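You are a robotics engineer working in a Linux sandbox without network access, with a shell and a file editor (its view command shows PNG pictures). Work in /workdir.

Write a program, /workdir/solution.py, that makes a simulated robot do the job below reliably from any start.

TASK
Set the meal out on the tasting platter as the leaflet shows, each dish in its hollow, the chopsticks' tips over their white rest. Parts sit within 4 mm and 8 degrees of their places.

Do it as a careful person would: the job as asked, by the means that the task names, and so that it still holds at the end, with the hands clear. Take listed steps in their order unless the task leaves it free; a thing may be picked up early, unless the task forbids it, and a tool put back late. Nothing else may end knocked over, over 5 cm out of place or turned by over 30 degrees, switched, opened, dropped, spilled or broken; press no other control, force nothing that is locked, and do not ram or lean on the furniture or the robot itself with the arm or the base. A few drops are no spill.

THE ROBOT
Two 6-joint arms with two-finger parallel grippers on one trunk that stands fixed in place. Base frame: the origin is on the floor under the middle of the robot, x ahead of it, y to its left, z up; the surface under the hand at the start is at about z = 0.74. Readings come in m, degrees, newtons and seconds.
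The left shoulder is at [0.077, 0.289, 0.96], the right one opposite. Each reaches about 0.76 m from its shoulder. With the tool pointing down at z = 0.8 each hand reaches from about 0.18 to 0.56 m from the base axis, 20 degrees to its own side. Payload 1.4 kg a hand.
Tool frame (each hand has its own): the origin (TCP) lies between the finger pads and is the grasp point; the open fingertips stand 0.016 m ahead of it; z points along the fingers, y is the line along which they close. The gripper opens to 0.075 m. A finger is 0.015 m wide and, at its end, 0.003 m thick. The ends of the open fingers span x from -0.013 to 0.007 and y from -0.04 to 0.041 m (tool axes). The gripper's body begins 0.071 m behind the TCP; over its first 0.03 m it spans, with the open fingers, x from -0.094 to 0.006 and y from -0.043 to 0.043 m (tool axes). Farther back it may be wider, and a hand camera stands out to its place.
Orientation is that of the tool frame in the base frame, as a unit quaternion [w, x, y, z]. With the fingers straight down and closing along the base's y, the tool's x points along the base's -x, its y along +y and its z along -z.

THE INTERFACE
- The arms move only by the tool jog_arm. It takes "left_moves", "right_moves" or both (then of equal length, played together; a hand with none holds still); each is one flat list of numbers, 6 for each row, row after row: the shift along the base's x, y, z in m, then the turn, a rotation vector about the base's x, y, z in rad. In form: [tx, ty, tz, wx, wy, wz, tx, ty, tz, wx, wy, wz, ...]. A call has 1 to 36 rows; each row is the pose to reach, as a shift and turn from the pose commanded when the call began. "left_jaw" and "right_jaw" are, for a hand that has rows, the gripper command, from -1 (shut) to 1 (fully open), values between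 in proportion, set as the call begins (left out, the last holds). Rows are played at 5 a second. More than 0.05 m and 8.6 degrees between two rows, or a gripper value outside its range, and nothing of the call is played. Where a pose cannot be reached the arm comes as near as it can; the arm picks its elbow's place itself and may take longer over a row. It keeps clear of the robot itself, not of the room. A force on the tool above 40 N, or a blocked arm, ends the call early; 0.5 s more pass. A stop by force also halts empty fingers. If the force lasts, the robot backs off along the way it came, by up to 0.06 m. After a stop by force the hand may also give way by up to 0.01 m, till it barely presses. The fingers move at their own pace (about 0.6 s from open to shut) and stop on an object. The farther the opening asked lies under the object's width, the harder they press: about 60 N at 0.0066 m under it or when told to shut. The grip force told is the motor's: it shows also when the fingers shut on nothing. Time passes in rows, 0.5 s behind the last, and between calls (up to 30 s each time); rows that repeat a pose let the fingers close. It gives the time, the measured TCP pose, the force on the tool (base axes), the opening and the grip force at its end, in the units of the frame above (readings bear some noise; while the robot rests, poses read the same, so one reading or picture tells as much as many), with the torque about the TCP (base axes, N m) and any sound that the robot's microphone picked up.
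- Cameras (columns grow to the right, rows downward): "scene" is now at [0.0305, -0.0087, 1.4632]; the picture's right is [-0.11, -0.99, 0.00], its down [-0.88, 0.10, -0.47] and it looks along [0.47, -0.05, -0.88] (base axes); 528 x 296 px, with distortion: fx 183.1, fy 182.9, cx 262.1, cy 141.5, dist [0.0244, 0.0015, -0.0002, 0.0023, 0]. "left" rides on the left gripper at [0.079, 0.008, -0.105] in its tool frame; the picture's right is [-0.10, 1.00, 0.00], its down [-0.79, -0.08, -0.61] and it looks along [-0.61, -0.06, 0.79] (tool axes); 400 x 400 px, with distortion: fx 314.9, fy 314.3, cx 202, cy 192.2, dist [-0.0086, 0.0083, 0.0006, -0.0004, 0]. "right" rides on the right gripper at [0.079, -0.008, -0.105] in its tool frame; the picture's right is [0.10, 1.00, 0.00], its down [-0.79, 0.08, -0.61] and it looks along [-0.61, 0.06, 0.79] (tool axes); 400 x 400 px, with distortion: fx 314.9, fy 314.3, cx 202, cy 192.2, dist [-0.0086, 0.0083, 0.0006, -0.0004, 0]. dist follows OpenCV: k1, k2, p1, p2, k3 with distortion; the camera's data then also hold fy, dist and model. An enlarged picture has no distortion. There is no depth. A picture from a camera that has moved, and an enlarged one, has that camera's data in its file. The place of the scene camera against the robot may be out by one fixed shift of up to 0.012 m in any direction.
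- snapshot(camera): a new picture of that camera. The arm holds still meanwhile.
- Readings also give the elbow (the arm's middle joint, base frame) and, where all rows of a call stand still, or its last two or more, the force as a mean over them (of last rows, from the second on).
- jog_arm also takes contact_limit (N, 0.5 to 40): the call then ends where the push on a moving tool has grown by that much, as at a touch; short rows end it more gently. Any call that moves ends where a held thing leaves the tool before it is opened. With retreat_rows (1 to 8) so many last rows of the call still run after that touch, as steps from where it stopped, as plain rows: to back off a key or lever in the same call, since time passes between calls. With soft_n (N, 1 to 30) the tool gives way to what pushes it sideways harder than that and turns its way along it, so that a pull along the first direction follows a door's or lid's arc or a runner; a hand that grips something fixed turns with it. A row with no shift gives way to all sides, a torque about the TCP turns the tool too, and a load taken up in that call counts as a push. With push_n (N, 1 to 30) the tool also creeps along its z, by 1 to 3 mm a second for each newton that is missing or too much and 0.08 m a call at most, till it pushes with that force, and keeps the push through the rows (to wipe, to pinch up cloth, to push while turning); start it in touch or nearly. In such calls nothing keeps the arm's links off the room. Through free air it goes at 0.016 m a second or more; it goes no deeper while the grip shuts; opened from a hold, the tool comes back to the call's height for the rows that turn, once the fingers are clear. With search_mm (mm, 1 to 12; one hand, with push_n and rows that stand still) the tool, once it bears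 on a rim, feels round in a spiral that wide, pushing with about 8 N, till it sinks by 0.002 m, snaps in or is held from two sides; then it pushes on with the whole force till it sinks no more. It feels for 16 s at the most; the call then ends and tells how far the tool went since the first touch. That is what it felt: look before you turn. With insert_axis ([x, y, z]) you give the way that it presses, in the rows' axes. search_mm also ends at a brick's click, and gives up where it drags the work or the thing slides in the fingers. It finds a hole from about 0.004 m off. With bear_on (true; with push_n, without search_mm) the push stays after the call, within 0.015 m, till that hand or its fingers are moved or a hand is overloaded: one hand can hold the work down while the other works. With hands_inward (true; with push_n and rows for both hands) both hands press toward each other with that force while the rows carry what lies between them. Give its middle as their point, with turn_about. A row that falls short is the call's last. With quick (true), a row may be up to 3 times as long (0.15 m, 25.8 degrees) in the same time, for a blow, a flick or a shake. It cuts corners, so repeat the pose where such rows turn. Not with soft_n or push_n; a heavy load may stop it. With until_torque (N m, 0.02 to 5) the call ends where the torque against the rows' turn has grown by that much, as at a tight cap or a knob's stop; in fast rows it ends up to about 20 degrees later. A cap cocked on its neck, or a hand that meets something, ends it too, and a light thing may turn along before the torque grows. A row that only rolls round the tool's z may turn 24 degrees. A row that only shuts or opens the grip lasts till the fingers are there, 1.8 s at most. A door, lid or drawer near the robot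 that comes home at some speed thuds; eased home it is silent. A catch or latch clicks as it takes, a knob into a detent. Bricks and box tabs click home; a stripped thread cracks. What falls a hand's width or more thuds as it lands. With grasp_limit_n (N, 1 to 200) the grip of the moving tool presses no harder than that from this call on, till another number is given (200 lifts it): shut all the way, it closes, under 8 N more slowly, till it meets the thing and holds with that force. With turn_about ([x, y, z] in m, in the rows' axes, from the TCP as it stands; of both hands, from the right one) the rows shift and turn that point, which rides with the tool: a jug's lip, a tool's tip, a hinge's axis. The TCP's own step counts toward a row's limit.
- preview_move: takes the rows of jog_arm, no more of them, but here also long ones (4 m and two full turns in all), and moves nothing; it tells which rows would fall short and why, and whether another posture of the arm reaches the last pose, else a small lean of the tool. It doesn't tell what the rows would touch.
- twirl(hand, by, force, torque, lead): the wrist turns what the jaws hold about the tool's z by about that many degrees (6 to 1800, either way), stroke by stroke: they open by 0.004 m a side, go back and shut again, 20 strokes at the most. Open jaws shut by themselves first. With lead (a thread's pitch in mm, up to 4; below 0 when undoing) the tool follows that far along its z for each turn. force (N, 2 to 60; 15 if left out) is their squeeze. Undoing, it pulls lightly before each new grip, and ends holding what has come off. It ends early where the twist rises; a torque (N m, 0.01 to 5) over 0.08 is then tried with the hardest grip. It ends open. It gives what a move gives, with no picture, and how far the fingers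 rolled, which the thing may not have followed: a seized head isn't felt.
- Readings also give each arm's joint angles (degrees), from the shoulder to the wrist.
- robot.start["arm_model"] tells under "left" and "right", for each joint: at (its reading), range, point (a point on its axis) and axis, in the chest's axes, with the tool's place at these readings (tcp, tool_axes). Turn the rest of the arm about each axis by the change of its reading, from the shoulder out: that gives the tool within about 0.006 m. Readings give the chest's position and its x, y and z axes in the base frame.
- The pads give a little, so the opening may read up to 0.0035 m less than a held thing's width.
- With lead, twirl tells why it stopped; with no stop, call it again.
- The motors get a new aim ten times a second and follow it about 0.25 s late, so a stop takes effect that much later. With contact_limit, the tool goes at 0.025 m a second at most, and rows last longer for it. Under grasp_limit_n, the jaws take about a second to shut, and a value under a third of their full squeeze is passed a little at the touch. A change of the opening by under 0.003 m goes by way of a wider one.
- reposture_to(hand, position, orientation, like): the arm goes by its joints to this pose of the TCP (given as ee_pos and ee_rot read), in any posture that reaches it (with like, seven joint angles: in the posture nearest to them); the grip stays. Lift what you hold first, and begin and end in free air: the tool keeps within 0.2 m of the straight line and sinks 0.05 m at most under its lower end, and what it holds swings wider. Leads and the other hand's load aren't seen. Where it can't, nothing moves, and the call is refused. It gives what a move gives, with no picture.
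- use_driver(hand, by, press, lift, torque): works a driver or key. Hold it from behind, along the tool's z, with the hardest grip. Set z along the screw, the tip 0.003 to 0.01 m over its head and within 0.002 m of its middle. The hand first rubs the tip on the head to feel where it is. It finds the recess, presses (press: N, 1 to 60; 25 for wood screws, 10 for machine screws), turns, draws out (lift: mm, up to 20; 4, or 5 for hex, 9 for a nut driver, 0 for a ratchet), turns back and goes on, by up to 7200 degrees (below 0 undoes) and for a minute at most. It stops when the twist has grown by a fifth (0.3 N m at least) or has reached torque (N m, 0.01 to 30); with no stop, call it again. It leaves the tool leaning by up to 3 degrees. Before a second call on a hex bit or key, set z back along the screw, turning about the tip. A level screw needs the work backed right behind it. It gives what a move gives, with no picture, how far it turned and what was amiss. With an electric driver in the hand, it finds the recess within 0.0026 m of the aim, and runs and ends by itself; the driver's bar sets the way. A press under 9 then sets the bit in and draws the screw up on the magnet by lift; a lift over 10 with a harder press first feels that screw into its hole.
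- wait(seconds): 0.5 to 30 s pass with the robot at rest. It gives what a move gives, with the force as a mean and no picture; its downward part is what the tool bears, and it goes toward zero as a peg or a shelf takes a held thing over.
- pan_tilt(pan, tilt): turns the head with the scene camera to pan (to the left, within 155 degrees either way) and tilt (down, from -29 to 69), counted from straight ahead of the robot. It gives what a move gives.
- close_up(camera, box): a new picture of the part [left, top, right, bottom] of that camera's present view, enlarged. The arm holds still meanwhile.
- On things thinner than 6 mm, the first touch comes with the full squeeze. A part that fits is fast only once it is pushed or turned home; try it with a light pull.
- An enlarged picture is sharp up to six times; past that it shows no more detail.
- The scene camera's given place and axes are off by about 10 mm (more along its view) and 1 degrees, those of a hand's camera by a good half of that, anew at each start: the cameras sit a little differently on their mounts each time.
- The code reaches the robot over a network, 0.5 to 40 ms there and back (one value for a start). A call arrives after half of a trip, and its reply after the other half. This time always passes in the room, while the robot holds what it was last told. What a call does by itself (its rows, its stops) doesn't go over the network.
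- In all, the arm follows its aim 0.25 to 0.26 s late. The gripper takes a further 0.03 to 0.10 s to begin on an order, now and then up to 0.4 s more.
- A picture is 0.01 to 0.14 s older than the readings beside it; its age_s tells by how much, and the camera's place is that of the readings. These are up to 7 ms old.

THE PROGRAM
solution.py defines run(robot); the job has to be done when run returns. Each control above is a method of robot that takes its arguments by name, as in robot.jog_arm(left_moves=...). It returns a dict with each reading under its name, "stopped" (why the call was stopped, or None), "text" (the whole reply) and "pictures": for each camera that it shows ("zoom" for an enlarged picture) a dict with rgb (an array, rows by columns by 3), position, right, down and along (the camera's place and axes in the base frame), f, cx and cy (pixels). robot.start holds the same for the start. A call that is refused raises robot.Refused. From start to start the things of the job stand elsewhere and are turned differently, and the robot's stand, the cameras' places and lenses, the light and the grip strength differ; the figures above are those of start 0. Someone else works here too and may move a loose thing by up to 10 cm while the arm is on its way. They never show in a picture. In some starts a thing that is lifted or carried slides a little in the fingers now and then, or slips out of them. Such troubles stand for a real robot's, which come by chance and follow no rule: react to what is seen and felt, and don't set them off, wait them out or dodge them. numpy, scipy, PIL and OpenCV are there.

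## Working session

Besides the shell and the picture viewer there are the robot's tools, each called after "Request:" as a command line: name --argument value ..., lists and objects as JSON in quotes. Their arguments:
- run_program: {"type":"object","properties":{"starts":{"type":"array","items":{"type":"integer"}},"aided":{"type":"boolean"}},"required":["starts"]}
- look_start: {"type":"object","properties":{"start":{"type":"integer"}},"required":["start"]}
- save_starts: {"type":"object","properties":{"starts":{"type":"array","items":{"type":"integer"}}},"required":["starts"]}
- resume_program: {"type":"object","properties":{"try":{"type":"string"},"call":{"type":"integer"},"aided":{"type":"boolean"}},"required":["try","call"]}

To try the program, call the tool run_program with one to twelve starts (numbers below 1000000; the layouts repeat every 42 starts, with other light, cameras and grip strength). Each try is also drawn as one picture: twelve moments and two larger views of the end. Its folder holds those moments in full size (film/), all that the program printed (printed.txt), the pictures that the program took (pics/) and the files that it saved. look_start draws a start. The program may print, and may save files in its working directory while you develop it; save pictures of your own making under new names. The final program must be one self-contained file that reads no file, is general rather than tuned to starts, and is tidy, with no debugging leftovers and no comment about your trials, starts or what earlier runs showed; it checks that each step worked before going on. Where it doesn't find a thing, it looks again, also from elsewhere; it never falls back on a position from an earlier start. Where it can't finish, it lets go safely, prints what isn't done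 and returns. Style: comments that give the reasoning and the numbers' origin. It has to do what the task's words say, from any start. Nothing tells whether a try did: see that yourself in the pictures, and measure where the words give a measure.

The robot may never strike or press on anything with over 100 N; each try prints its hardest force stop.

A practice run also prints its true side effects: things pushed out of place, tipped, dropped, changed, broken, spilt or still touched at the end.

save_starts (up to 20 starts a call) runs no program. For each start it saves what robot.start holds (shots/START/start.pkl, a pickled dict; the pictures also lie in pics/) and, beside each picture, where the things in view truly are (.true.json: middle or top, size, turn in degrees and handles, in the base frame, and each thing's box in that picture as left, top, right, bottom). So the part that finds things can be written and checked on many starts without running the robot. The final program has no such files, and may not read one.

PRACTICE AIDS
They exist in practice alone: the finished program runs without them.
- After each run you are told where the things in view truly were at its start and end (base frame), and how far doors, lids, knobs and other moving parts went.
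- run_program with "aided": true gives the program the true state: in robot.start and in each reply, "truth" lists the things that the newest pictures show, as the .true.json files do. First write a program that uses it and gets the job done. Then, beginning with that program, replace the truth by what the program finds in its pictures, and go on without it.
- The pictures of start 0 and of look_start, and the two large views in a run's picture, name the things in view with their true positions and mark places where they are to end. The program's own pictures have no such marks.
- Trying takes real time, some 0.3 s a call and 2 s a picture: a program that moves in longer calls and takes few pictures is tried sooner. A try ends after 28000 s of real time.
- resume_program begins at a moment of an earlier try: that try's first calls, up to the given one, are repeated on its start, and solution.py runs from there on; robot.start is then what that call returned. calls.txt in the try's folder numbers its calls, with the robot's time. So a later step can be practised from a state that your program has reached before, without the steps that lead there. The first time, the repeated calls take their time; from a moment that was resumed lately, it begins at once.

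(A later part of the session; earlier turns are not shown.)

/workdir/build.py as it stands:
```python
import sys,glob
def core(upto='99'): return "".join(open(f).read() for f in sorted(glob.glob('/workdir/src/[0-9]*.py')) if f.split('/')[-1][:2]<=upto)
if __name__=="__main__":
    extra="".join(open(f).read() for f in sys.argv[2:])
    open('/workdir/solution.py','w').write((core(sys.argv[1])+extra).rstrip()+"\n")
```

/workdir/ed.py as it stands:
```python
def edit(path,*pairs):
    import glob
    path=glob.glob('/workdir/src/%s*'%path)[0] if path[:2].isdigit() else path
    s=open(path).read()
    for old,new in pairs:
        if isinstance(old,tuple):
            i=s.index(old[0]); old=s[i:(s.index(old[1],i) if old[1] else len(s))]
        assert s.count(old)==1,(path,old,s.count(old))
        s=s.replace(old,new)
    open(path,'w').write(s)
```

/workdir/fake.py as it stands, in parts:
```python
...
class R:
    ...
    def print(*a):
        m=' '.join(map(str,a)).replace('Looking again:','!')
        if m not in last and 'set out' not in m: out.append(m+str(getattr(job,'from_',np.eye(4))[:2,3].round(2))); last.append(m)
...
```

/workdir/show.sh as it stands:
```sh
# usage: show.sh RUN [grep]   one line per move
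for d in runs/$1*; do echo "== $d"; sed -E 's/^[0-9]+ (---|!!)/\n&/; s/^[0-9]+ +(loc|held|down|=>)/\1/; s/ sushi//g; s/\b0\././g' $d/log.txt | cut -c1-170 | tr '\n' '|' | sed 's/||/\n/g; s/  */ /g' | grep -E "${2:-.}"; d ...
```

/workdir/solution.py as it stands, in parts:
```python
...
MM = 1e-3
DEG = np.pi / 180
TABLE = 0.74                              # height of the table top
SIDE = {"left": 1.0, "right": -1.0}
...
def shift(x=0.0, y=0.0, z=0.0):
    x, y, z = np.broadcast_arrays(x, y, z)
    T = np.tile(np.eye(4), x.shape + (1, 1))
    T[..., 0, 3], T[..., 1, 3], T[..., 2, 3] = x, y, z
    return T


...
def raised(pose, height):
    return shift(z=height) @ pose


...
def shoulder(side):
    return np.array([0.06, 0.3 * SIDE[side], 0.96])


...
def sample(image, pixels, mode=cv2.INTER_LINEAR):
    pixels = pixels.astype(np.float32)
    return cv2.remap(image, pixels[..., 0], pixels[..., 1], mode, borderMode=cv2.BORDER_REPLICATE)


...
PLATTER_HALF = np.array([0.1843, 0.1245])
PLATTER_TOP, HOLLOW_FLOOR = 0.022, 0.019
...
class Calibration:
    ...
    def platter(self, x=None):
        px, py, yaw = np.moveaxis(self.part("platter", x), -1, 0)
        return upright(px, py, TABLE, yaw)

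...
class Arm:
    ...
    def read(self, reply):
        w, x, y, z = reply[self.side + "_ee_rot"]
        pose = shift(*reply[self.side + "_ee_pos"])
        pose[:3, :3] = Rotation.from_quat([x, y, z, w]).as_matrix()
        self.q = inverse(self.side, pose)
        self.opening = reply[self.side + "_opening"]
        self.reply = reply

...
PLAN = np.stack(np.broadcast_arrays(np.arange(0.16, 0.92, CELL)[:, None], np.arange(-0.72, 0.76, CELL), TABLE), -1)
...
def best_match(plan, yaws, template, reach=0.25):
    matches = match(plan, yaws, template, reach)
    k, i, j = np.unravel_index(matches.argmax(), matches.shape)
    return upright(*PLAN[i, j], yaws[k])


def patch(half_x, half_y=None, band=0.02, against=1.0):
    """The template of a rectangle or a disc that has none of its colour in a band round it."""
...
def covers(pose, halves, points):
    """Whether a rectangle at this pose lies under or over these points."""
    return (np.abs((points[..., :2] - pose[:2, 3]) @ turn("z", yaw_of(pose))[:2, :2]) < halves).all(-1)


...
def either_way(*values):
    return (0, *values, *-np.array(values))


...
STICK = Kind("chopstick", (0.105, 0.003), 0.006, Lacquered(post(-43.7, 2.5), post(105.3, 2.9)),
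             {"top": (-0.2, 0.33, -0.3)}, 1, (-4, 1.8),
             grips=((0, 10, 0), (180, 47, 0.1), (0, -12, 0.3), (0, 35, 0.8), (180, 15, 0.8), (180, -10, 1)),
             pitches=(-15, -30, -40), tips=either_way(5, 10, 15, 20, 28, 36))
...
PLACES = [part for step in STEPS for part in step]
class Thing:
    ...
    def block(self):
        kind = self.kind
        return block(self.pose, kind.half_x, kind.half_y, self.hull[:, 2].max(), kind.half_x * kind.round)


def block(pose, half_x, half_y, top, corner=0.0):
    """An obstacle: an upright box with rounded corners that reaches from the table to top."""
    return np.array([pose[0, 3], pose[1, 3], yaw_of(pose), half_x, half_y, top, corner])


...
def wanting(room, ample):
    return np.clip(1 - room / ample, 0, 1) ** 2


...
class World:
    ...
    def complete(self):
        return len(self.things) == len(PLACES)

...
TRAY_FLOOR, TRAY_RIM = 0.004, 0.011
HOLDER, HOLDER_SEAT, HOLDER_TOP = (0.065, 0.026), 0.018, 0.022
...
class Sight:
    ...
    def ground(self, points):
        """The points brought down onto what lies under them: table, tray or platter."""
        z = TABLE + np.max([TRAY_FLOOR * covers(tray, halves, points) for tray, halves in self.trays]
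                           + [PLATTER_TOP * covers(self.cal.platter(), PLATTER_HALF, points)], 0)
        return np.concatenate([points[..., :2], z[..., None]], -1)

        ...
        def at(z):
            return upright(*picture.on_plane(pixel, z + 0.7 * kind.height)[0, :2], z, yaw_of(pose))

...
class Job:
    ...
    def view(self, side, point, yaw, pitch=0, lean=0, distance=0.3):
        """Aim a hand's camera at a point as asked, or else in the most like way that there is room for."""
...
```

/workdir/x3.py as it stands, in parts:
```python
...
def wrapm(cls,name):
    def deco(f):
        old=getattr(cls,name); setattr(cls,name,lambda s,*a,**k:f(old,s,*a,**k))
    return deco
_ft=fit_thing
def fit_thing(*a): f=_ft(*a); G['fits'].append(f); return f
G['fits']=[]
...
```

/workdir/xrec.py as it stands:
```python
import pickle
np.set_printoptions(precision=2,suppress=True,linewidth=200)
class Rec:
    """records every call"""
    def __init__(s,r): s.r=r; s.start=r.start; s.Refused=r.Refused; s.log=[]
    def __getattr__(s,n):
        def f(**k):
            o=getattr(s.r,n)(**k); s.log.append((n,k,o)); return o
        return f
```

```bash
cd /workdir && cat > /tmp/e.py <<'EOF'
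from ed import edit
edit('30',("""        points[:, 2] = np.where(toward == hollow, PLATTER_TOP - 0.5 * MM, np.where(hollow, HOLLOW_FLOOR + 0.5 * MM, 1.5 * MM))
""","""        foot = np.where(hollow, HOLLOW_FLOOR + 0.5 * MM, 1.5 * MM)
        points[:, 2] = np.where(toward == hollow, PLATTER_TOP - 0.5 * MM, foot)
"""))
edit('60',("""    return np.array([cv2.filter2D(np.float32(plan), -1, kernel / kernel[kernel > 0].sum(), borderType=cv2.BORDER_CONSTANT)
                     for kernel in kernels])
""","""    kernels = [kernel / kernel[kernel > 0].sum() for kernel in kernels]
    return np.array([cv2.filter2D(np.float32(plan), -1, kernel, borderType=cv2.BORDER_CONSTANT) for kernel in kernels])
"""),("""        spots = np.array([(x, y, PLATTER_TOP) for x in np.arange(-0.15, 0.16, 0.01) for y in np.arange(-0.1, 0.11, 0.01)])
""","""        spots = np.array([*product(np.arange(-0.15, 0.16, 0.01), np.arange(-0.1, 0.11, 0.01), [PLATTER_TOP])])
"""),("""            core = cv2.morphologyEx(np.uint8(dark), cv2.MORPH_OPEN, cv2.getStructuringElement(cv2.MORPH_ELLIPSE, (5, 5)))
""","""            disc = cv2.getStructuringElement(cv2.MORPH_ELLIPSE, (5, 5))
            core = cv2.morphologyEx(np.uint8(dark), cv2.MORPH_OPEN, disc)
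"""))
edit('70',("""        forms = product(grips, (0, 10, 20, 28, 35, 40, 44, 48, 51, *pitches), leans, tip_heights)
        yaw, offset, cost, pitch, lean, tip_height = (np.array([np.hstack(form) for form in forms]) * (DEG, MM, 1, DEG, DEG, MM)).T
""","""        forms = [np.hstack(form) for form in product(grips, PITCHES + pitches, leans, tip_heights)]
        yaw, offset, cost, pitch, lean, tip_height = (np.array(forms) * (DEG, MM, 1, DEG, DEG, MM)).T
"""),("""        self.hold_costs = cost + (pitch / (42 * DEG)) ** 2 + (lean / (10 * DEG)) ** 2 + (tip_height - tip_height[0]) / (2 * MM)
""","""        self.hold_costs = (cost + (pitch / (42 * DEG)) ** 2 + (lean / (10 * DEG)) ** 2
                           + (tip_height - tip_height[0]) / (2 * MM))
"""),("""FAR = (54, 56, 58)  ""","""PITCHES = (0, 10, 20, 28, 35, 40, 44, 48, 51)
FAR = (54, 56, 58)  """),
("""            {"top": (0.78, -0.005, 0.01)}, 2, (9,), grips=((90, 0, 0), (0, 0, 0)), pitches=(-15, -30), tips=either_way(4))
""","""            {"top": (0.78, -0.005, 0.01)}, 2, (9,), grips=((90, 0, 0), (0, 0, 0)),
            pitches=(-15, -30), tips=either_way(4))
"""))
edit('75',("""    body = np.array([(x, y, z) for x in (-0.094, -0.06, -0.025, 0.008) for y in (-0.05, 0, 0.05) for z in (-0.07, -0.1)])
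""","""    body = np.array([*product((-0.094, -0.06, -0.025, 0.008), (-0.05, 0, 0.05), (-0.07, -0.1))])
"""),("""    return points, np.outer(np.r_[np.full(len(finger), 0.5), np.full(len(finger), -0.5), np.zeros(len(rigid))], (0, 1, 0))
""","""    return points, np.outer(np.repeat((0.5, -0.5, 0), (len(finger), len(finger), len(rigid))), (0, 1, 0))
"""),("""OWN_BODY = [block(shift(), 0.172, 0.47, 0.90)] + [block(shift(*shoulder(side)), 0.075, 0.075, 1.055, 0.075) for side in SIDE]
""","""OWN_BODY = [block(shift(), 0.172, 0.47, 0.90),
            *(block(shift(*shoulder(side)), 0.075, 0.075, 1.055, 0.075) for side in SIDE)]
"""),("""            cost = (3 * wanting(room, 9 * MM) + 30 * wanting(room + 2 * MM, 3.5 * MM) + 3 * wanting(own, 0.02)
                    + 1.5 * wanting(margin[ok], 14 * DEG) + 4 * wanting(view, 0.015) + 0.1 * (q[0, :, 5] / (60 * DEG)) ** 2)
""","""            cost = (3 * wanting(room, 9 * MM) + 30 * wanting(room + 2 * MM, 3.5 * MM) + 3 * wanting(own, 0.02)
                    + 1.5 * wanting(margin[ok], 14 * DEG) + 4 * wanting(view, 0.015)
                    + 0.1 * (q[0, :, 5] / (60 * DEG)) ** 2)
"""))
edit('80',("""        plan, open_view = sample(picture.smooth, pixels), self.area & (sample(picture.hidden, pixels, cv2.INTER_NEAREST) == 0)
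""","""        plan = sample(picture.smooth, pixels)
        open_view = self.area & (sample(picture.hidden, pixels, cv2.INTER_NEAREST) == 0)
"""),("""        warm = np.clip((plan[..., 1] - 0.045) / 0.08, 0, 1) * open_view * ~covers(self.cal.platter(), PLATTER_HALF + 0.012, PLAN)
""","""        warm = np.clip((plan[..., 1] - 0.045) / 0.08, 0, 1) * open_view
        warm *= ~covers(self.cal.platter(), PLATTER_HALF + 0.012, PLAN)
"""),("""        self.holder = best_match(warm * (np.abs(y) < 0.35), np.arange(0, 180, 3) * DEG, patch(*HOLDER, against=0.7), 0.1)
""","""        warm *= np.abs(y) < 0.35
        self.holder = best_match(warm, np.arange(0, 180, 3) * DEG, patch(*HOLDER, against=0.7), 0.1)
"""),("""        yaws = np.zeros(1) if kind.round else np.arange(0, 360 / max(len(kind.turns), 2), 3 if kind is STICK else 7.5) * DEG
""","""        period = 1 if kind.round else 360 / max(len(kind.turns), 2)
        yaws = np.arange(0, period, 3 if kind is STICK else 7.5) * DEG
"""),("""                 for there, place in PLACES if there is kind] + [(raised(self.holder, HOLDER_SEAT), (0.05, 0.025))] * (kind is STICK)
""","""                 for there, place in PLACES if there is kind]
        seats += [(raised(self.holder, HOLDER_SEAT), (0.05, 0.025))] * (kind is STICK)
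"""),("""        return next(at(z) for z in TABLE + np.array([PLATTER_TOP, TRAY_FLOOR, 0]) if self.ground(at(z)[:3, 3])[2] > z - MM)
""","""        levels = TABLE + np.array([PLATTER_TOP, TRAY_FLOOR, 0])
        return next(at(z) for z in levels if self.ground(at(z)[:3, 3])[2] > z - MM)
"""))
edit('90',("""                if not self.world.complete() and self.view(side, np.array([x, y * SIDE[side], TABLE]), yaw * SIDE[side]):
""","""                point = np.array([x, y * SIDE[side], TABLE])
                if not self.world.complete() and self.view(side, point, yaw * SIDE[side]):
"""))
EOF
PYTHONPATH=. python3 /tmp/e.py && python3 build.py 90 && awk 'length>120{print FILENAME": "FNR": "length}' src/*.py
cat > unused.py <<'EOF'
import ast,re,collections
s=open('solution.py').read(); t=ast.parse(s)
loads=collections.Counter(); defs=[]
for n in ast.walk(t):
    if isinstance(n,ast.Name):
        if isinstance(n.ctx,ast.Load): loads[n.id]+=1
        else: defs.append((n.id,n.lineno))
    elif isinstance(n,ast.Attribute):
        if isinstance(n.ctx,ast.Load): loads[n.attr]+=1
        else: defs.append((n.attr,n.lineno))
    elif isinstance(n,(ast.FunctionDef,ast.ClassDef)): defs.append((n.name,n.lineno))
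print('never loaded',[d for d in defs if not loads[d[0]] and d[0] not in('_','__init__')])
for f in ast.walk(t):
    if isinstance(f,ast.FunctionDef):
        L={n.id for n in ast.walk(f) if isinstance(n,ast.Name) and isinstance(n.ctx,ast.Load)}
        S={n.id for n in ast.walk(f) if isinstance(n,ast.Name) and isinstance(n.ctx,ast.Store)}|{a.arg for a in f.args.args}
        u=S-L-{'_','self'}
        if u: print(f.name,f.lineno,u)
EOF
python3 unused.py; grep -n "\.reply\|\.site\|\.passed\|\.searches" solution.py; cat fake.py | head -40
```

```text
never loaded [('OUTLINE', 403)]
score 911 {'kind'}
score 929 {'kind'}
587:        self.reply = reply
1406:        self.site = self.cal.platter()[:3, 3]
1407:        x, y, _ = np.moveaxis(PLAN - self.site, -1, 0)
1426:        x, y, _ = np.moveaxis(PLAN - self.site, -1, 0)
1620:        self.tries, self.placings, self.passed = 0, 0, False
1623:        return JUST_IN if self.passed or self.placings > 3 else FAIRLY_IN if self.placings > 1 else WELL_IN
1638:        self.searches = 0
1721:        if not self.world.complete() and self.searches < 3:
1726:            self.searches += not self.world.complete()
1744:                part.passed = bool(self.sitting(part, part.limits()))
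1748:            waiting = [part for part in step if not part.passed and part.tries < TRIES]
import build,json,glob,time,sys,pickle
exec(build.core('99'))
np.set_printoptions(precision=3,suppress=True,linewidth=220)
NAMES={'nori':SUSHI['nori'],'cucumber':SUSHI['cucumber'],'sesame':SUSHI['sesame'],'lasagne':LASAGNE,'peanut':POT,'mint':ROLL,'small':COOKIE,'red':STICK}
def truth(st):
    T={}
    for f in glob.glob(f'shots/{st}/pics/*.true.json'):
        tr=json.load(open(f)); tr=tr if isinstance(tr,list) else tr.get('things',tr)
        for t in tr: T[t['name'],tuple(t['centre'])]=t
    return list(T.values())
def desc(side,T):
    y,l,p=Rotation.from_matrix((T@turn('y',np.pi))[:3,:3]).as_euler('ZXY'); return f"({wrap(y-bearing_of(side,T[:3,3]))/DEG:.0f},p{-p/DEG:.0f},l{l/DEG:.0f})"
class R:
    class Refused(Exception): pass
    def __init__(s,st): s.start=pickle.load(open(f'shots/{st}/start.pkl','rb'))
def simulate(st,jitter=0,mod=None):
    job=Job(R(st)); T=truth(st); w=job.world; cal=job.cal; out=[]; rng=np.random.default_rng(st+jitter)
    pl=[t for t in T if 'platter' in t['name']][0]; cal.put_platter(upright(*pl['centre'][:2],0,pl['yaw']*DEG),1e-3)
    for t in T:
        k=REST if t['name']=='chopstick rest' else NAMES.get(t['name'].split()[0]) if 'tray' not in t['name'] else None
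        if k: w.things.append(Thing(k,upright(*t['centre'][:2],t['centre'][2]-k.height/2,t['yaw']*DEG)))
    s=[t for t in w.things if t.kind is STICK]; H=s[0].pose.copy(); H[:3,3]=(s[0].pose[:3,3]+s[-1].pose[:3,3])/2; H=H@shift(0.015)
    L=shift(pl['centre'][0]+.175,pl['centre'][1])
    w.fixtures=[block(H@shift(x),0.011,0.028,TABLE+0.022) for x in(-.055,.055)]+[block(H,.065,.026,TABLE+.004),block(L@shift(.1),.1,.21,TABLE+.08),block(L@shift(.115),.085,.21,TABLE+.3),block(shift(.5,pl['centre'][1]+.8),1,.1,2)]
    P=PLAN[::8,::8].reshape(-1,3); d=P-cal.platter()[:3,3]
    w.free_spots=P[(np.abs(d[:,1])<0.45)&(d[:,0]>-0.25)&(d[:,0]<-0.17)&(P[:,0]>0.22)]
    if len(w.things)<13: out.append(f'only {len(w.things)}')
    if mod: mod(job,rng)
    job.eyes.aim_head=lambda:None; job.calibrate=lambda s:None; job.sight.survey=lambda:None; job.searches=9
    job.sight.locate=lambda *a:None; job.sight.in_hand=lambda t,a,h:(h,False)
    for side,arm in job.arms.items():
        def follow(path,arm=arm,**k):
            r=body_room(arm.side,path).min()
            if r<-0.008: out.append(f'[body {r*1e3:.0f}]')
            arm.q=path[-1]
        def jaw(o,arm=arm,**k):
            if o==0:
                t=job.cur; h=squared(t.kind,inv(t.pose)@arm.pose); o=t.kind.width(h) if t.kind is REST else 2*min(t.kind.halves)
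            arm.opening=o
        arm.follow=follow; arm.jaw=jaw
```

```bash
cd /workdir && cat > /tmp/e.py <<'EOF'
from ed import edit
edit('50',("""        self.reply = reply
""",""))
edit('/workdir/x3.py',("""_ft=fit_thing
""","""@wrapm(Arm,'read')
def _(old,s,reply): old(s,reply); s.reply=reply
_ft=fit_thing
"""))
EOF
PYTHONPATH=. python3 /tmp/e.py && python3 build.py 90 xrec.py x3.py && OMP_NUM_THREADS=1 timeout 400 python3 fake.py '(25,8)' | cut -c1-300; ls runs | tail -5
```

```text
024_start26
024_start27
025_start23
025_start27
026_start27
Traceback (most recent call last):
  File "/workdir/fake.py", line 56, in <module>
    for st in eval(sys.argv[1]): simulate(st)
                                 ~~~~~~~~^^^^
  File "/workdir/fake.py", line 17, in simulate
    job=Job(R(st)); T=truth(st); w=job.world; cal=job.cal; out=[]; rng=np.random.default_rng(st+jitter)
            ~^^^^
  File "/workdir/fake.py", line 15, in __init__
    def __init__(s,st): s.start=pickle.load(open(f'shots/{st}/start.pkl','rb'))
                                            ~~~~^^^^^^^^^^^^^^^^^^^^^^^^^^^^^^
FileNotFoundError: [Errno 2] No such file or directory: 'shots/25/start.pkl'
```

```bash
cd /workdir && OMP_NUM_THREADS=1 timeout 500 python3 fake.py '(2,8)' | cut -c1-300
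```

```text
2 45s lasagn@[ 0.48 -0.36] 3.9r(9,p-0,l-0)(-3,p-0,l-0)RELAY; summer@[ 0.51 -0.25] 5.5r(-29,p35,l-11)(67,p35,l-15)
8 19s chopst@[0.2  0.12] 6.0r(34,p20,l28)(57,p20,l0)
```

Request:
run_program --starts '[67,56,59,44,51,47]' --aided true

```text
start 67: the program ran to its end; ended at 901 s after 540 calls; force stops 0; side effects: none; picture: runs/027_start67/film.png
truly, at the start (base frame, m): tasting platter middle [0.532, 0.064, 0.76], turned -89.0 degrees; nori sushi piece middle [0.489, 0.529, 0.752], turned -10.0 degrees; cucumber sushi piece middle [0.657, 0.439, 0.752], turned 49.0 degrees; sesame sushi piece middle [0.419, 0.306, 0.756], turned -120.0 degrees; nori sushi piece middle [0.657, 0.333, 0.752], turned 149.0 degrees; cucumber sushi piece middle [0.314, 0.355, 0.752], turned 27.0 degrees; lasagne square middle [0.735, -0.202, 0.758], turned -48.0 degrees; peanut sauce pot middle [0.466, -0.318, 0.76], turned -82.0 degrees; mint summer roll middle [0.527, -0.228, 0.762], turned 90.0 degrees; small cookie sandwich middle [0.399, -0.442, 0.757], turned 107.0 degrees; chopstick rest middle [0.337, -0.191, 0.751], turned -41.0 degrees; red chopstick middle [0.308, 0.101, 0.761], turned -78.0 degrees; red chopstick middle [0.332, 0.106, 0.761], turned -78.0 degrees; chopstick holder middle [0.323, 0.089, 0.751], turned -78.0 degrees; sushi tray middle [0.5, 0.36, 0.745], turned -90.0 degrees; takeaway tray middle [0.5, -0.275, 0.745], turned -90.0 degrees
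truly, at the end (base frame, m): tasting platter middle [0.532, 0.066, 0.76], turned -88.0 degrees; nori sushi piece middle [0.505, 0.201, 0.771], turned -53.0 degrees; cucumber sushi piece middle [0.514, -0.071, 0.771], turned -24.0 degrees; sesame sushi piece middle [0.509, 0.092, 0.771], turned 175.0 degrees; sesame sushi piece middle [0.51, 0.04, 0.771], turned -118.0 degrees; nori sushi piece middle [0.513, -0.016, 0.771], turned 121.0 degrees; cucumber sushi piece middle [0.508, 0.145, 0.771], turned -62.0 degrees; lasagne square middle [0.593, 0.192, 0.777], turned 0.0 degrees; peanut sauce pot middle [0.598, 0.115, 0.774], turned -17.0 degrees; mint summer roll middle [0.598, 0.031, 0.777], turned 92.0 degrees; small cookie sandwich middle [0.603, -0.064, 0.776], turned 154.0 degrees; chopstick rest middle [0.444, 0.104, 0.77], turned -89.0 degrees; red chopstick middle [0.433, 0.064, 0.78], turned -89.0 degrees; red chopstick middle [0.458, 0.065, 0.78], turned -89.0 degrees; sushi tray middle [0.5, 0.36, 0.745], turned -90.0 degrees; chopstick holder middle [0.325, 0.089, 0.751], turned -78.0 degrees
The meal is set out.

start 56: the program ran to its end; ended at 813 s after 483 calls; force stops 0; side effects: none; picture: runs/027_start56/film.png
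truly, at the start (base frame, m): tasting platter middle [0.503, -0.035, 0.76], turned -90.0 degrees; nori sushi piece middle [0.54, 0.23, 0.756], turned 135.0 degrees; cucumber sushi piece middle [0.292, 0.136, 0.752], turned -57.0 degrees; sesame sushi piece middle [0.664, 0.214, 0.752], turned 123.0 degrees; sesame sushi piece middle [0.395, 0.262, 0.756], turned 172.0 degrees; nori sushi piece middle [0.445, 0.401, 0.752], turned 99.0 degrees; cucumber sushi piece middle [0.302, 0.223, 0.752], turned 24.0 degrees; lasagne square middle [0.37, -0.405, 0.762], turned 93.0 degrees; peanut sauce pot middle [0.471, -0.42, 0.76], turned 137.0 degrees; mint summer roll middle [0.503, -0.342, 0.762], turned -10.0 degrees; small cookie sandwich middle [0.392, -0.322, 0.761], turned -100.0 degrees; chopstick rest middle [0.301, -0.19, 0.751], turned 24.0 degrees; red chopstick middle [0.319, -0.011, 0.761], turned -94.0 degrees; red chopstick middle [0.343, -0.013, 0.761], turned -94.0 degrees; chopstick holder middle [0.33, -0.027, 0.751], turned -94.0 degrees; sushi tray middle [0.45, 0.26, 0.745], turned -90.0 degrees
truly, at the end (base frame, m): tasting platter middle [0.503, -0.035, 0.76], turned -90.0 degrees; nori sushi piece middle [0.482, -0.116, 0.771], turned 104.0 degrees; cucumber sushi piece middle [0.481, -0.17, 0.771], turned -13.0 degrees; sesame sushi piece middle [0.481, -0.063, 0.771], turned 93.0 degrees; sesame sushi piece middle [0.482, -0.006, 0.771], turned 37.0 degrees; nori sushi piece middle [0.48, 0.1, 0.771], turned 53.0 degrees; cucumber sushi piece middle [0.481, 0.046, 0.771], turned -51.0 degrees; lasagne square middle [0.568, 0.09, 0.777], turned 179.0 degrees; peanut sauce pot middle [0.571, 0.014, 0.774], turned -179.0 degrees; mint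 summer roll middle [0.569, -0.071, 0.777], turned 90.0 degrees; small cookie sandwich middle [0.569, -0.168, 0.776], turned -85.0 degrees; chopstick rest middle [0.418, 0.005, 0.77], turned 90.0 degrees; red chopstick middle [0.406, -0.033, 0.78], turned -91.0 degrees; red chopstick middle [0.43, -0.035, 0.78], turned -90.0 degrees; sushi tray middle [0.45, 0.26, 0.745], turned -90.0 degrees; takeaway tray middle [0.448, -0.378, 0.745], turned -100.0 degrees
The meal is set out.

start 59: the program ran to its end; ended at 749 s after 423 calls; force stops 0; side effects: none; picture: runs/027_start59/film.png
truly, at the start (base frame, m): tasting platter middle [0.501, -0.052, 0.76], turned -89.0 degrees; nori sushi piece middle [0.613, 0.344, 0.752], turned 58.0 degrees; cucumber sushi piece middle [0.289, 0.115, 0.752], turned 175.0 degrees; sesame sushi piece middle [0.288, 0.267, 0.752], turned -93.0 degrees; sesame sushi piece middle [0.589, 0.181, 0.752], turned 134.0 degrees; nori sushi piece middle [0.358, 0.384, 0.752], turned -122.0 degrees; cucumber sushi piece middle [0.46, 0.212, 0.756], turned -170.0 degrees; lasagne square middle [0.495, -0.421, 0.762], turned -6.0 degrees; peanut sauce pot middle [0.29, -0.53, 0.756], turned -49.0 degrees; small cookie sandwich middle [0.29, -0.341, 0.757], turned -101.0 degrees; chopstick rest middle [0.262, -0.187, 0.751], turned -4.0 degrees; red chopstick middle [0.284, -0.029, 0.761], turned -81.0 degrees; red chopstick middle [0.307, -0.025, 0.761], turned -81.0 degrees; chopstick holder middle [0.298, -0.042, 0.751], turned -81.0 degrees; sushi tray middle [0.45, 0.26, 0.745], turned -90.0 degrees; takeaway tray middle [0.45, -0.375, 0.745], turned -90.0 degrees
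truly, at the end (base frame, m): tasting platter middle [0.501, -0.052, 0.76], turned -89.0 degrees; nori sushi piece middle [0.481, -0.135, 0.771], turned 13.0 degrees; cucumber sushi piece middle [0.481, -0.189, 0.771], turned 117.0 degrees; sesame sushi piece middle [0.48, -0.081, 0.771], turned 148.0 degrees; sesame sushi piece middle [0.479, -0.027, 0.771], turned 104.0 degrees; nori sushi piece middle [0.477, 0.081, 0.771], turned -151.0 degrees; cucumber sushi piece middle [0.477, 0.028, 0.771], turned -153.0 degrees; lasagne square middle [0.561, 0.073, 0.777], turned 1.0 degrees; peanut sauce pot middle [0.564, -0.004, 0.774], turned 42.0 degrees; mint summer roll middle [0.566, -0.087, 0.777], turned 92.0 degrees; small cookie sandwich middle [0.569, -0.182, 0.776], turned -39.0 degrees; chopstick rest middle [0.413, -0.014, 0.77], turned -89.0 degrees; red chopstick middle [0.403, -0.054, 0.78], turned -89.0 degrees; red chopstick middle [0.427, -0.053, 0.78], turned -89.0 degrees; sushi tray middle [0.45, 0.26, 0.745], turned -90.0 degrees; takeaway tray middle [0.45, -0.375, 0.745], turned -90.0 degrees
The meal is set out.

start 44: the program ran to its end; ended at 888 s after 505 calls; force stops 0; side effects: none; picture: runs/027_start44/film.png
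truly, at the start (base frame, m): tasting platter middle [0.555, -0.003, 0.76], turned -90.0 degrees; nori sushi piece middle [0.578, 0.252, 0.752], turned 102.0 degrees; cucumber sushi piece middle [0.351, 0.428, 0.752], turned -158.0 degrees; sesame sushi piece middle [0.482, 0.239, 0.756], turned -83.0 degrees; sesame sushi piece middle [0.417, 0.243, 0.756], turned -93.0 degrees; nori sushi piece middle [0.703, 0.326, 0.752], turned -53.0 degrees; cucumber sushi piece middle [0.375, 0.344, 0.756], turned 96.0 degrees; lasagne square middle [0.478, -0.357, 0.762], turned -89.0 degrees; peanut sauce pot middle [0.568, -0.467, 0.756], turned 26.0 degrees; mint summer roll middle [0.507, -0.248, 0.762], turned 159.0 degrees; small cookie sandwich middle [0.387, -0.373, 0.757], turned 25.0 degrees; chopstick rest middle [0.346, -0.178, 0.751], turned 115.0 degrees; red chopstick middle [0.316, 0.055, 0.761], turned -85.0 degrees; red chopstick middle [0.339, 0.057, 0.761], turned -85.0 degrees; sushi tray middle [0.417, 0.288, 0.745], turned -95.0 degrees; chopstick holder middle [0.329, 0.041, 0.751], turned -85.0 degrees
truly, at the end (base frame, m): tasting platter middle [0.555, -0.003, 0.76], turned -90.0 degrees; nori sushi piece middle [0.531, 0.132, 0.771], turned 87.0 degrees; cucumber sushi piece middle [0.535, -0.138, 0.771], turned 158.0 degrees; sesame sushi piece middle [0.533, 0.025, 0.771], turned -113.0 degrees; sesame sushi piece middle [0.533, -0.029, 0.771], turned -109.0 degrees; nori sushi piece middle [0.535, -0.084, 0.771], turned -98.0 degrees; cucumber sushi piece middle [0.533, 0.078, 0.771], turned 95.0 degrees; lasagne square middle [0.621, 0.123, 0.777], turned -1.0 degrees; peanut sauce pot middle [0.62, 0.045, 0.774], turned 71.0 degrees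; mint summer roll middle [0.62, -0.038, 0.777], turned 92.0 degrees; small cookie sandwich middle [0.623, -0.136, 0.776], turned 55.0 degrees; chopstick rest middle [0.469, 0.037, 0.77], turned 90.0 degrees; red chopstick middle [0.457, -0.004, 0.78], turned -90.0 degrees; red chopstick middle [0.482, -0.002, 0.78], turned -90.0 degrees; sushi tray middle [0.417, 0.288, 0.745], turned -94.0 degrees
The meal is set out.

start 51: the program ran to its end; ended at 872 s after 499 calls; force stops 0; side effects: none; picture: runs/027_start51/film.png
truly, at the start (base frame, m): tasting platter middle [0.519, -0.077, 0.76], turned 90.0 degrees; nori sushi piece middle [0.411, 0.185, 0.756], turned 156.0 degrees; cucumber sushi piece middle [0.65, 0.195, 0.752], turned -86.0 degrees; sesame sushi piece middle [0.342, 0.201, 0.752], turned 151.0 degrees; sesame sushi piece middle [0.542, 0.398, 0.752], turned 35.0 degrees; nori sushi piece middle [0.444, 0.291, 0.756], turned 120.0 degrees; lasagne square middle [0.565, -0.351, 0.762], turned 81.0 degrees; peanut sauce pot middle [0.325, -0.368, 0.756], turned 91.0 degrees; mint summer roll middle [0.68, -0.328, 0.758], turned 120.0 degrees; chopstick rest middle [0.305, -0.205, 0.751], turned -35.0 degrees; red chopstick middle [0.296, -0.045, 0.761], turned -84.0 degrees; red chopstick middle [0.319, -0.042, 0.761], turned -84.0 degrees; chopstick holder middle [0.309, -0.058, 0.751], turned -84.0 degrees; sushi tray middle [0.476, 0.243, 0.745], turned -89.0 degrees; takeaway tray middle [0.5, -0.375, 0.745], turned -90.0 degrees
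truly, at the end (base frame, m): tasting platter middle [0.519, -0.077, 0.76], turned 90.0 degrees; nori sushi piece middle [0.543, -0.212, 0.771], turned 96.0 degrees; cucumber sushi piece middle [0.541, 0.057, 0.771], turned -102.0 degrees; sesame sushi piece middle [0.541, -0.103, 0.771], turned 121.0 degrees; sesame sushi piece middle [0.542, -0.05, 0.771], turned -24.0 degrees; nori sushi piece middle [0.542, 0.004, 0.771], turned 45.0 degrees; cucumber sushi piece middle [0.542, -0.158, 0.771], turned 115.0 degrees; lasagne square middle [0.452, -0.202, 0.777], turned 89.0 degrees; peanut sauce pot middle [0.453, -0.125, 0.774], turned 137.0 degrees; mint summer roll middle [0.452, -0.041, 0.777], turned -90.0 degrees; small cookie sandwich middle [0.453, 0.057, 0.776], turned -60.0 degrees; chopstick rest middle [0.606, -0.116, 0.77], turned -90.0 degrees; red chopstick middle [0.593, -0.078, 0.78], turned 90.0 degrees; red chopstick middle [0.617, -0.077, 0.78], turned 90.0 degrees; sushi tray middle [0.476, 0.243, 0.745], turned -89.0 degrees
The meal is set out.

start 47: the program ran to its end; ended at 887 s after 522 calls; force stops 0; side effects: none; picture: runs/027_start47/film.png
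truly, at the start (base frame, m): tasting platter middle [0.501, 0.004, 0.76], turned -91.0 degrees; cucumber sushi piece middle [0.44, 0.43, 0.752], turned 73.0 degrees; sesame sushi piece middle [0.599, 0.234, 0.752], turned 20.0 degrees; sesame sushi piece middle [0.367, 0.41, 0.752], turned 177.0 degrees; nori sushi piece middle [0.501, 0.273, 0.756], turned -68.0 degrees; cucumber sushi piece middle [0.294, 0.226, 0.752], turned 81.0 degrees; lasagne square middle [0.271, -0.4, 0.758], turned 60.0 degrees; peanut sauce pot middle [0.531, -0.349, 0.76], turned -166.0 degrees; mint summer roll middle [0.685, -0.265, 0.758], turned -125.0 degrees; small cookie sandwich middle [0.262, -0.23, 0.757], turned -16.0 degrees; chopstick rest middle [0.257, -0.09, 0.751], turned 160.0 degrees; red chopstick middle [0.277, 0.062, 0.761], turned -69.0 degrees; red chopstick middle [0.299, 0.07, 0.761], turned -69.0 degrees; chopstick holder middle [0.294, 0.052, 0.751], turned -69.0 degrees; takeaway tray middle [0.45, -0.325, 0.745], turned -90.0 degrees; sushi tray middle [0.45, 0.31, 0.745], turned -90.0 degrees
truly, at the end (base frame, m): tasting platter middle [0.501, 0.004, 0.76], turned -91.0 degrees; nori sushi piece middle [0.477, -0.076, 0.771], turned 10.0 degrees; cucumber sushi piece middle [0.477, -0.131, 0.771], turned -19.0 degrees; sesame sushi piece middle [0.479, -0.023, 0.771], turned -12.0 degrees; sesame sushi piece middle [0.48, 0.031, 0.771], turned 127.0 degrees; nori sushi piece middle [0.481, 0.14, 0.771], turned -84.0 degrees; cucumber sushi piece middle [0.479, 0.085, 0.771], turned 49.0 degrees; lasagne square middle [0.568, 0.127, 0.777], turned 87.0 degrees; peanut sauce pot middle [0.567, 0.05, 0.774], turned -122.0 degrees; mint summer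 roll middle [0.566, -0.034, 0.777], turned -91.0 degrees; small cookie sandwich middle [0.564, -0.131, 0.776], turned -64.0 degrees; chopstick rest middle [0.417, 0.045, 0.77], turned 89.0 degrees; red chopstick middle [0.404, 0.006, 0.78], turned -91.0 degrees; red chopstick middle [0.429, 0.005, 0.78], turned -92.0 degrees; sushi tray middle [0.45, 0.31, 0.745], turned -90.0 degrees; takeaway tray middle [0.45, -0.325, 0.745], turned -90.0 degrees
The meal is set out.
```

```bash
cd /workdir && OMP_NUM_THREADS=1 python3 sc.py 027
```

```text
027_start44 OK   chops 1.7 lasag 1.5 nori  1.4 turn 2 tilt 0 | moves 16 relay 2 round 0 astray 0
      295 !! Looking again: the left arm was stopped: stopped in row 6 (left hand): the held thing left the tool; the commanded pose is 
      CALL 294 stopped in row 6 (left hand): the held thing left the tool; the commanded pose is now the measured one
027_start47 OK   cucum 1.8 chops 1.5 nori  1.4 turn 2 tilt 0 | moves 16 relay 1 round 0 astray 0
      summer 222   => seen [3.2 1.9 -0.0] 0d true [3.7 1.4 0.0] tilt 0
      422 !! Looking again: the right arm was stopped: stopped in row 6 (right hand): the held thing left the tool; the commanded pose i
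      CALL 421 stopped in row 6 (right hand): the held thing left the tool; the commanded pose is now the measured one
027_start51 OK   nori  2.2 white 1.6 nori  1.5 turn 1 tilt 0 | moves 15 relay 1 round 0 astray 0
      summer 192   => seen [1.8 2.9 -0.0] 1d true [1.1 3.1 0.0] tilt 0
027_start56 OK   sauce 2.4 sesam 2.3 chops 2.1 turn 1 tilt 0 | moves 14 relay 1 round 0 astray 0
027_start59 OK   lasag 3.3 cucum 2.5 sauce 2.3 turn 1 tilt 0 | moves 13 relay 0 round 0 astray 0
      lasagne 114   => seen [-1.8 -1.2 -0.0] 1d true [-3.4 -0.7 0.0] tilt 0
027_start67 OK   cucum 2.0 sesam 2.0 nori  1.9 turn 2 tilt 0 | moves 16 relay 3 round 0 astray 0
      100 !! Looking again: the left arm was stopped: stopped in row 10 (left hand): the held thing left the tool; the commanded pose is
      CALL 97 stopped in row 10 (left hand): the held thing left the tool; the commanded pose is now the measured one
```

View /workdir/runs/027_start51/film.png

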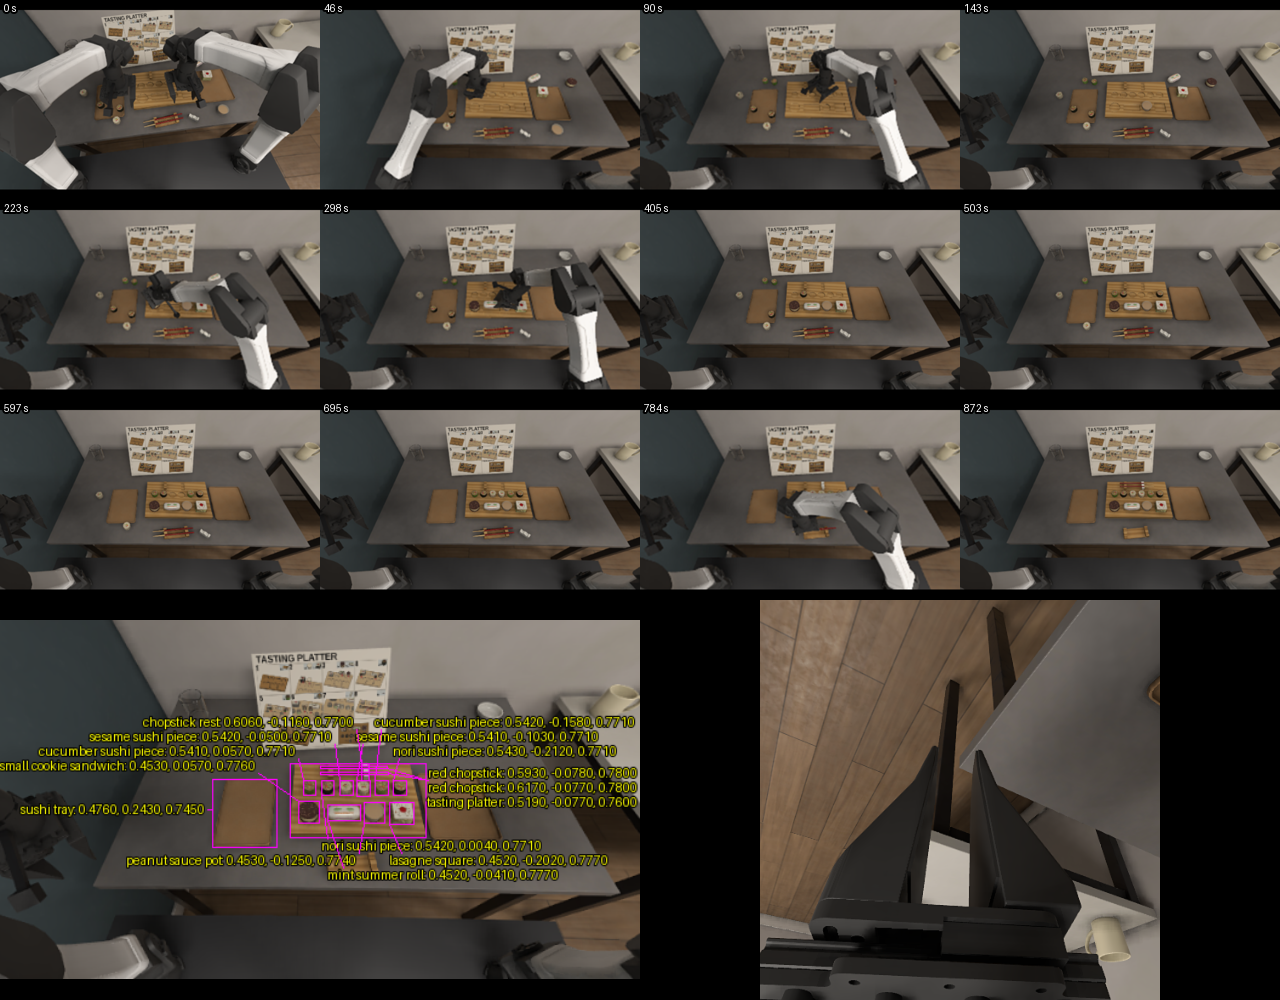

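```bash
cd /workdir && for s in 44 47 67; do echo "== $s"; grep -n -B7 -A9 'left the tool; the commanded pose is now the measured one' runs/027_start$s/log.txt | grep -v CALL | head -18 | cut -c1-140; done; bash show.sh 027_start59 lasagne;  bash show.sh 027_start67 lasagne
```

```text
== 44
59-272  down [-0.6 0.9 -0.2] F 3.00 tilt 40
60-283   => seen [1.2 -1.1 0.0] 0d true [1.6 -0.3 -0.5] tilt 0
61-283 --- cucumber sushi [35.2 42.5] 0.40 left tilt 0
62-286  loc 0.96 [1.9 -0.5 0.5]
63-288  loc 0.95 [2.4 -0.2 -0.5]
64-293  held 1.00 0.98 d [0.1 -0.5 0.3] e [2.1 0.8 -1.6] 0 
65-294  back_off open 20.40 [34.8 42.7 82.8]
66:295 !! Looking again: the left arm was stopped: stopped in row 6 (left hand): the held thing left the tool; the commanded pose is now the
67-304 --- cucumber sushi [37.6 34.2] 0.50 left tilt 0
68-307  loc 0.94 [2.1 -0.4 1.0]
69-309  loc 0.91 [3.1 -0.4 0.4]
70-314  held 0.93 0.98 d [0.2 -0.5 0.2] e [3.0 -0.5 -0.3] 0 
71-318  held 0.95 0.98 d [0.2 -0.2 0.1] e [0.3 -0.5 0.5] 1 
72-320  down [0.3 -0.1 0.7] F 1.10 tilt 0
73-331   => seen [0.9 -0.5 0.0] 0d true [-0.3 0.3 -0.5] tilt 0
74-331 --- cucumber sushi [37.0 39.0] 3.39 left tilt 40
75-334  loc 0.95 [0.6 0.3 0.7]
--
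== 47
92-399  held 0.83 0.85 d [-0.1 -0.0 -0.1] e [-0.3 -0.2 -0.3] 1 
93-401  down [0.4 0.0 -0.2] F 2.20 tilt 20
94-412   => seen [-0.2 0.4 0.0] 0d true [0.2 -0.5 -0.5] tilt 0
95-412 --- white rest [26.2 -8.8] 0.56 right tilt 10
96-415  loc 0.97 [0.5 1.2 -0.8]
97-417  loc 0.77 [0.8 1.9 -1.5]
98-421  back_off open 0.10 [26.0 -8.9 78.7]
99:422 !! Looking again: the right arm was stopped: stopped in row 6 (right hand): the held thing left the tool; the commanded pose is now t
100-431 --- white rest [26.2 -8.9] 2.10 left tilt 15
101-434  loc 0.89 [0.6 0.8 0.3]
102-436  loc 0.95 [0.0 0.4 0.2]
103-442  held 0.93 0.93 d [-0.1 0.3 0.1] e [0.9 0.8 -0.6] 0 
104-446  held 0.90 0.90 d [0.1 -0.0 -0.0] e [-0.1 0.8 0.8] 1 
105-449  held 0.83 0.83 d [0.2 -0.3 0.0] e [0.0 0.8 0.6] 0 
106-451  down [-0.1 -0.2 0.6] F 1.30 tilt 15
107-462   => seen [0.9 -0.3 -0.0] 0d true [0.7 -0.5 0.0] tilt 0
108-462 --- chopstick [28.1 6.4] 0.13 left tilt 0
--
== 67
9-85   => seen [-143.0 -176.6 4.0] 0d true [-144.4 -175.8 5.5] tilt 0
10-85 --- sauce pot [46.3 -5.8] 1.32 left tilt 28
11-88  loc 0.74 [0.8 -0.9 -0.5]
12-90  loc 0.84 [0.5 -0.8 -0.2]
13-95  held 0.71 0.82 d [-0.8 -0.2 -0.4] e [1.0 -0.9 -1.4] 0 
14-97  back_off open 36.00 [59.3 4.7 81.5]
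15-98  RELAY/BACK [46.3 -5.8 76.2]
16:100 !! Looking again: the left arm was stopped: stopped in row 10 (left hand): the held thing left the tool; the commanded pose is now th
17-109 --- sauce pot [46.9 -4.4] 1.33 left tilt 28
18-112  loc 0.70 [0.3 -0.2 -0.4]
19-114  loc 0.86 [0.2 0.0 0.0]
20-120  held 0.72 0.83 d [-0.4 -0.2 0.1] e [-0.2 -0.7 -1.1] 1 
21-124  held 0.85 0.93 d [-0.3 -0.2 0.1] e [-1.5 0.1 -0.8] 0 
22-126  down [0.6 -0.7 -0.5] F 2.30 tilt 28
23-137   => seen [-0.1 -0.8 0.0] 0d true [1.5 -0.8 -0.5] tilt 0
24-137 --- lasagne [74.6 -19.5] 8.55 right tilt 54
25-140  loc 0.86 [1.3 0.7 -0.6]
--
== runs/027_start59
86 --- lasagne [50.2 -42.3] 3.66 right tilt 44|loc .88 [2.7 -.6 -.7]|loc .78 [3.6 -.2 -.4]|held .61 .83 d [1.5 .1 1.4] e [3.2 -.7 -3.6] 1 SLID|held .83 .83 d [-.0 .0 .2] e [3.5 -.4 -3.6] 5 |down [-.9 -.8 -1.1] F 1.90 tilt 50|=> seen [-1.8 -1.2 -.0] 1d true [-3.4 -.7 .0] tilt 0
== runs/027_start67
137 --- lasagne [74.6 -19.5] 8.55 right tilt 54|loc .86 [1.3 .7 -.6]|loc .80 [1.8 1.4 .1]|held .75 .91 d [.0 -.1 .5] e [3.2 -.7 .0] 1 |148 RELAY/BACK [45.4 18.2 76.2]|held .28 .86 d [-3.7 -.0 7.1] e [.3 1.2 -.9] 4 SLID|held .84 .89 d [.1 -.1 -.1] e [.5 .9 -.8] 1 |held .85 .91 d [.3 -.1 -.2] e [.3 .1 -.8] 1 |held .82 .90 d [.2 -.1 -.2] e [-.0 .8 -1.0] 1 |down [1.2 1.0 1.0] F .60 tilt 51|175 survey lasagn [1.6 -.4 -2.1] 0|=> seen [-147.1 -14.0 2.9] 36d true [-148.6 -13.6 5.0] tilt 0
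175 --- lasagne [45.5 18.3] .71 left tilt 20|loc .99 [.4 -1.1 -.4]|loc .91 [.2 -.9 -.2]|held .96 .96 d [-.5 .1 -.3] e [.2 -.4 -.7] 0 |held .89 .89 d [-.5 .0 -.2] e [.3 .7 -.1] 0 |down [-1.1 .1 .1] F 1.70 tilt 20|=> seen [-1.0 -.1 -.1] 1d true [-.6 -.6 .0] tilt 0
```

```bash
cd /workdir && sed -n '92,101p' runs/027_start67/calls.txt | cut -c1-260; sed -n '292,296p' runs/027_start44/calls.txt | cut -c1-200; grep -c "left the tool" runs/0{1,2}*/log.txt | grep -v ":0"; ls runs/0{1,2}*/log.txt | wc -l
```

```text
92 154.3 s jog_arm
93 156.2 s jog_arm
94 157.9 s jog_arm
95 158.0 s snapshot
96 159.6 s jog_arm
97 162.1 s jog_arm
98 164.1 s jog_arm
99 166.9 s jog_arm
100 169.2 s jog_arm
101 174.0 s jog_arm
292 535.0 s jog_arm
293 535.0 s snapshot
294 538.4 s jog_arm
295 540.7 s jog_arm
296 542.9 s jog_arm
runs/011_start9/log.txt:1
runs/013_start3/log.txt:2
runs/013_start6/log.txt:2
runs/024_start22/log.txt:2
runs/027_start44/log.txt:2
runs/027_start47/log.txt:2
runs/027_start67/log.txt:2
57
```

```bash
cd /workdir && ls runs/027_start67 runs/027_start67/film; ls runs/027_start67/pics | tail -4; cat runs/027_start67/printed.txt | tail -3; df -h . | tail -1; du -sh runs
```

```text
runs/027_start67:
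calls.txt
data.pkl
film
film.png
log.txt
pics
printed.txt
solution.py

runs/027_start67/film:
00_0s.png
01_45s.png
02_86s.png
03_133s.png
04_210s.png
05_283s.png
06_420s.png
07_535s.png
08_630s.png
09_733s.png
10_832s.png
11_901s.png
581_zoom.json
581_zoom.png
582_zoom.json
582_zoom.png
The meal is set out.
/dev/vda        252G  8.4G   73G  11% /
6.5G	runs
```

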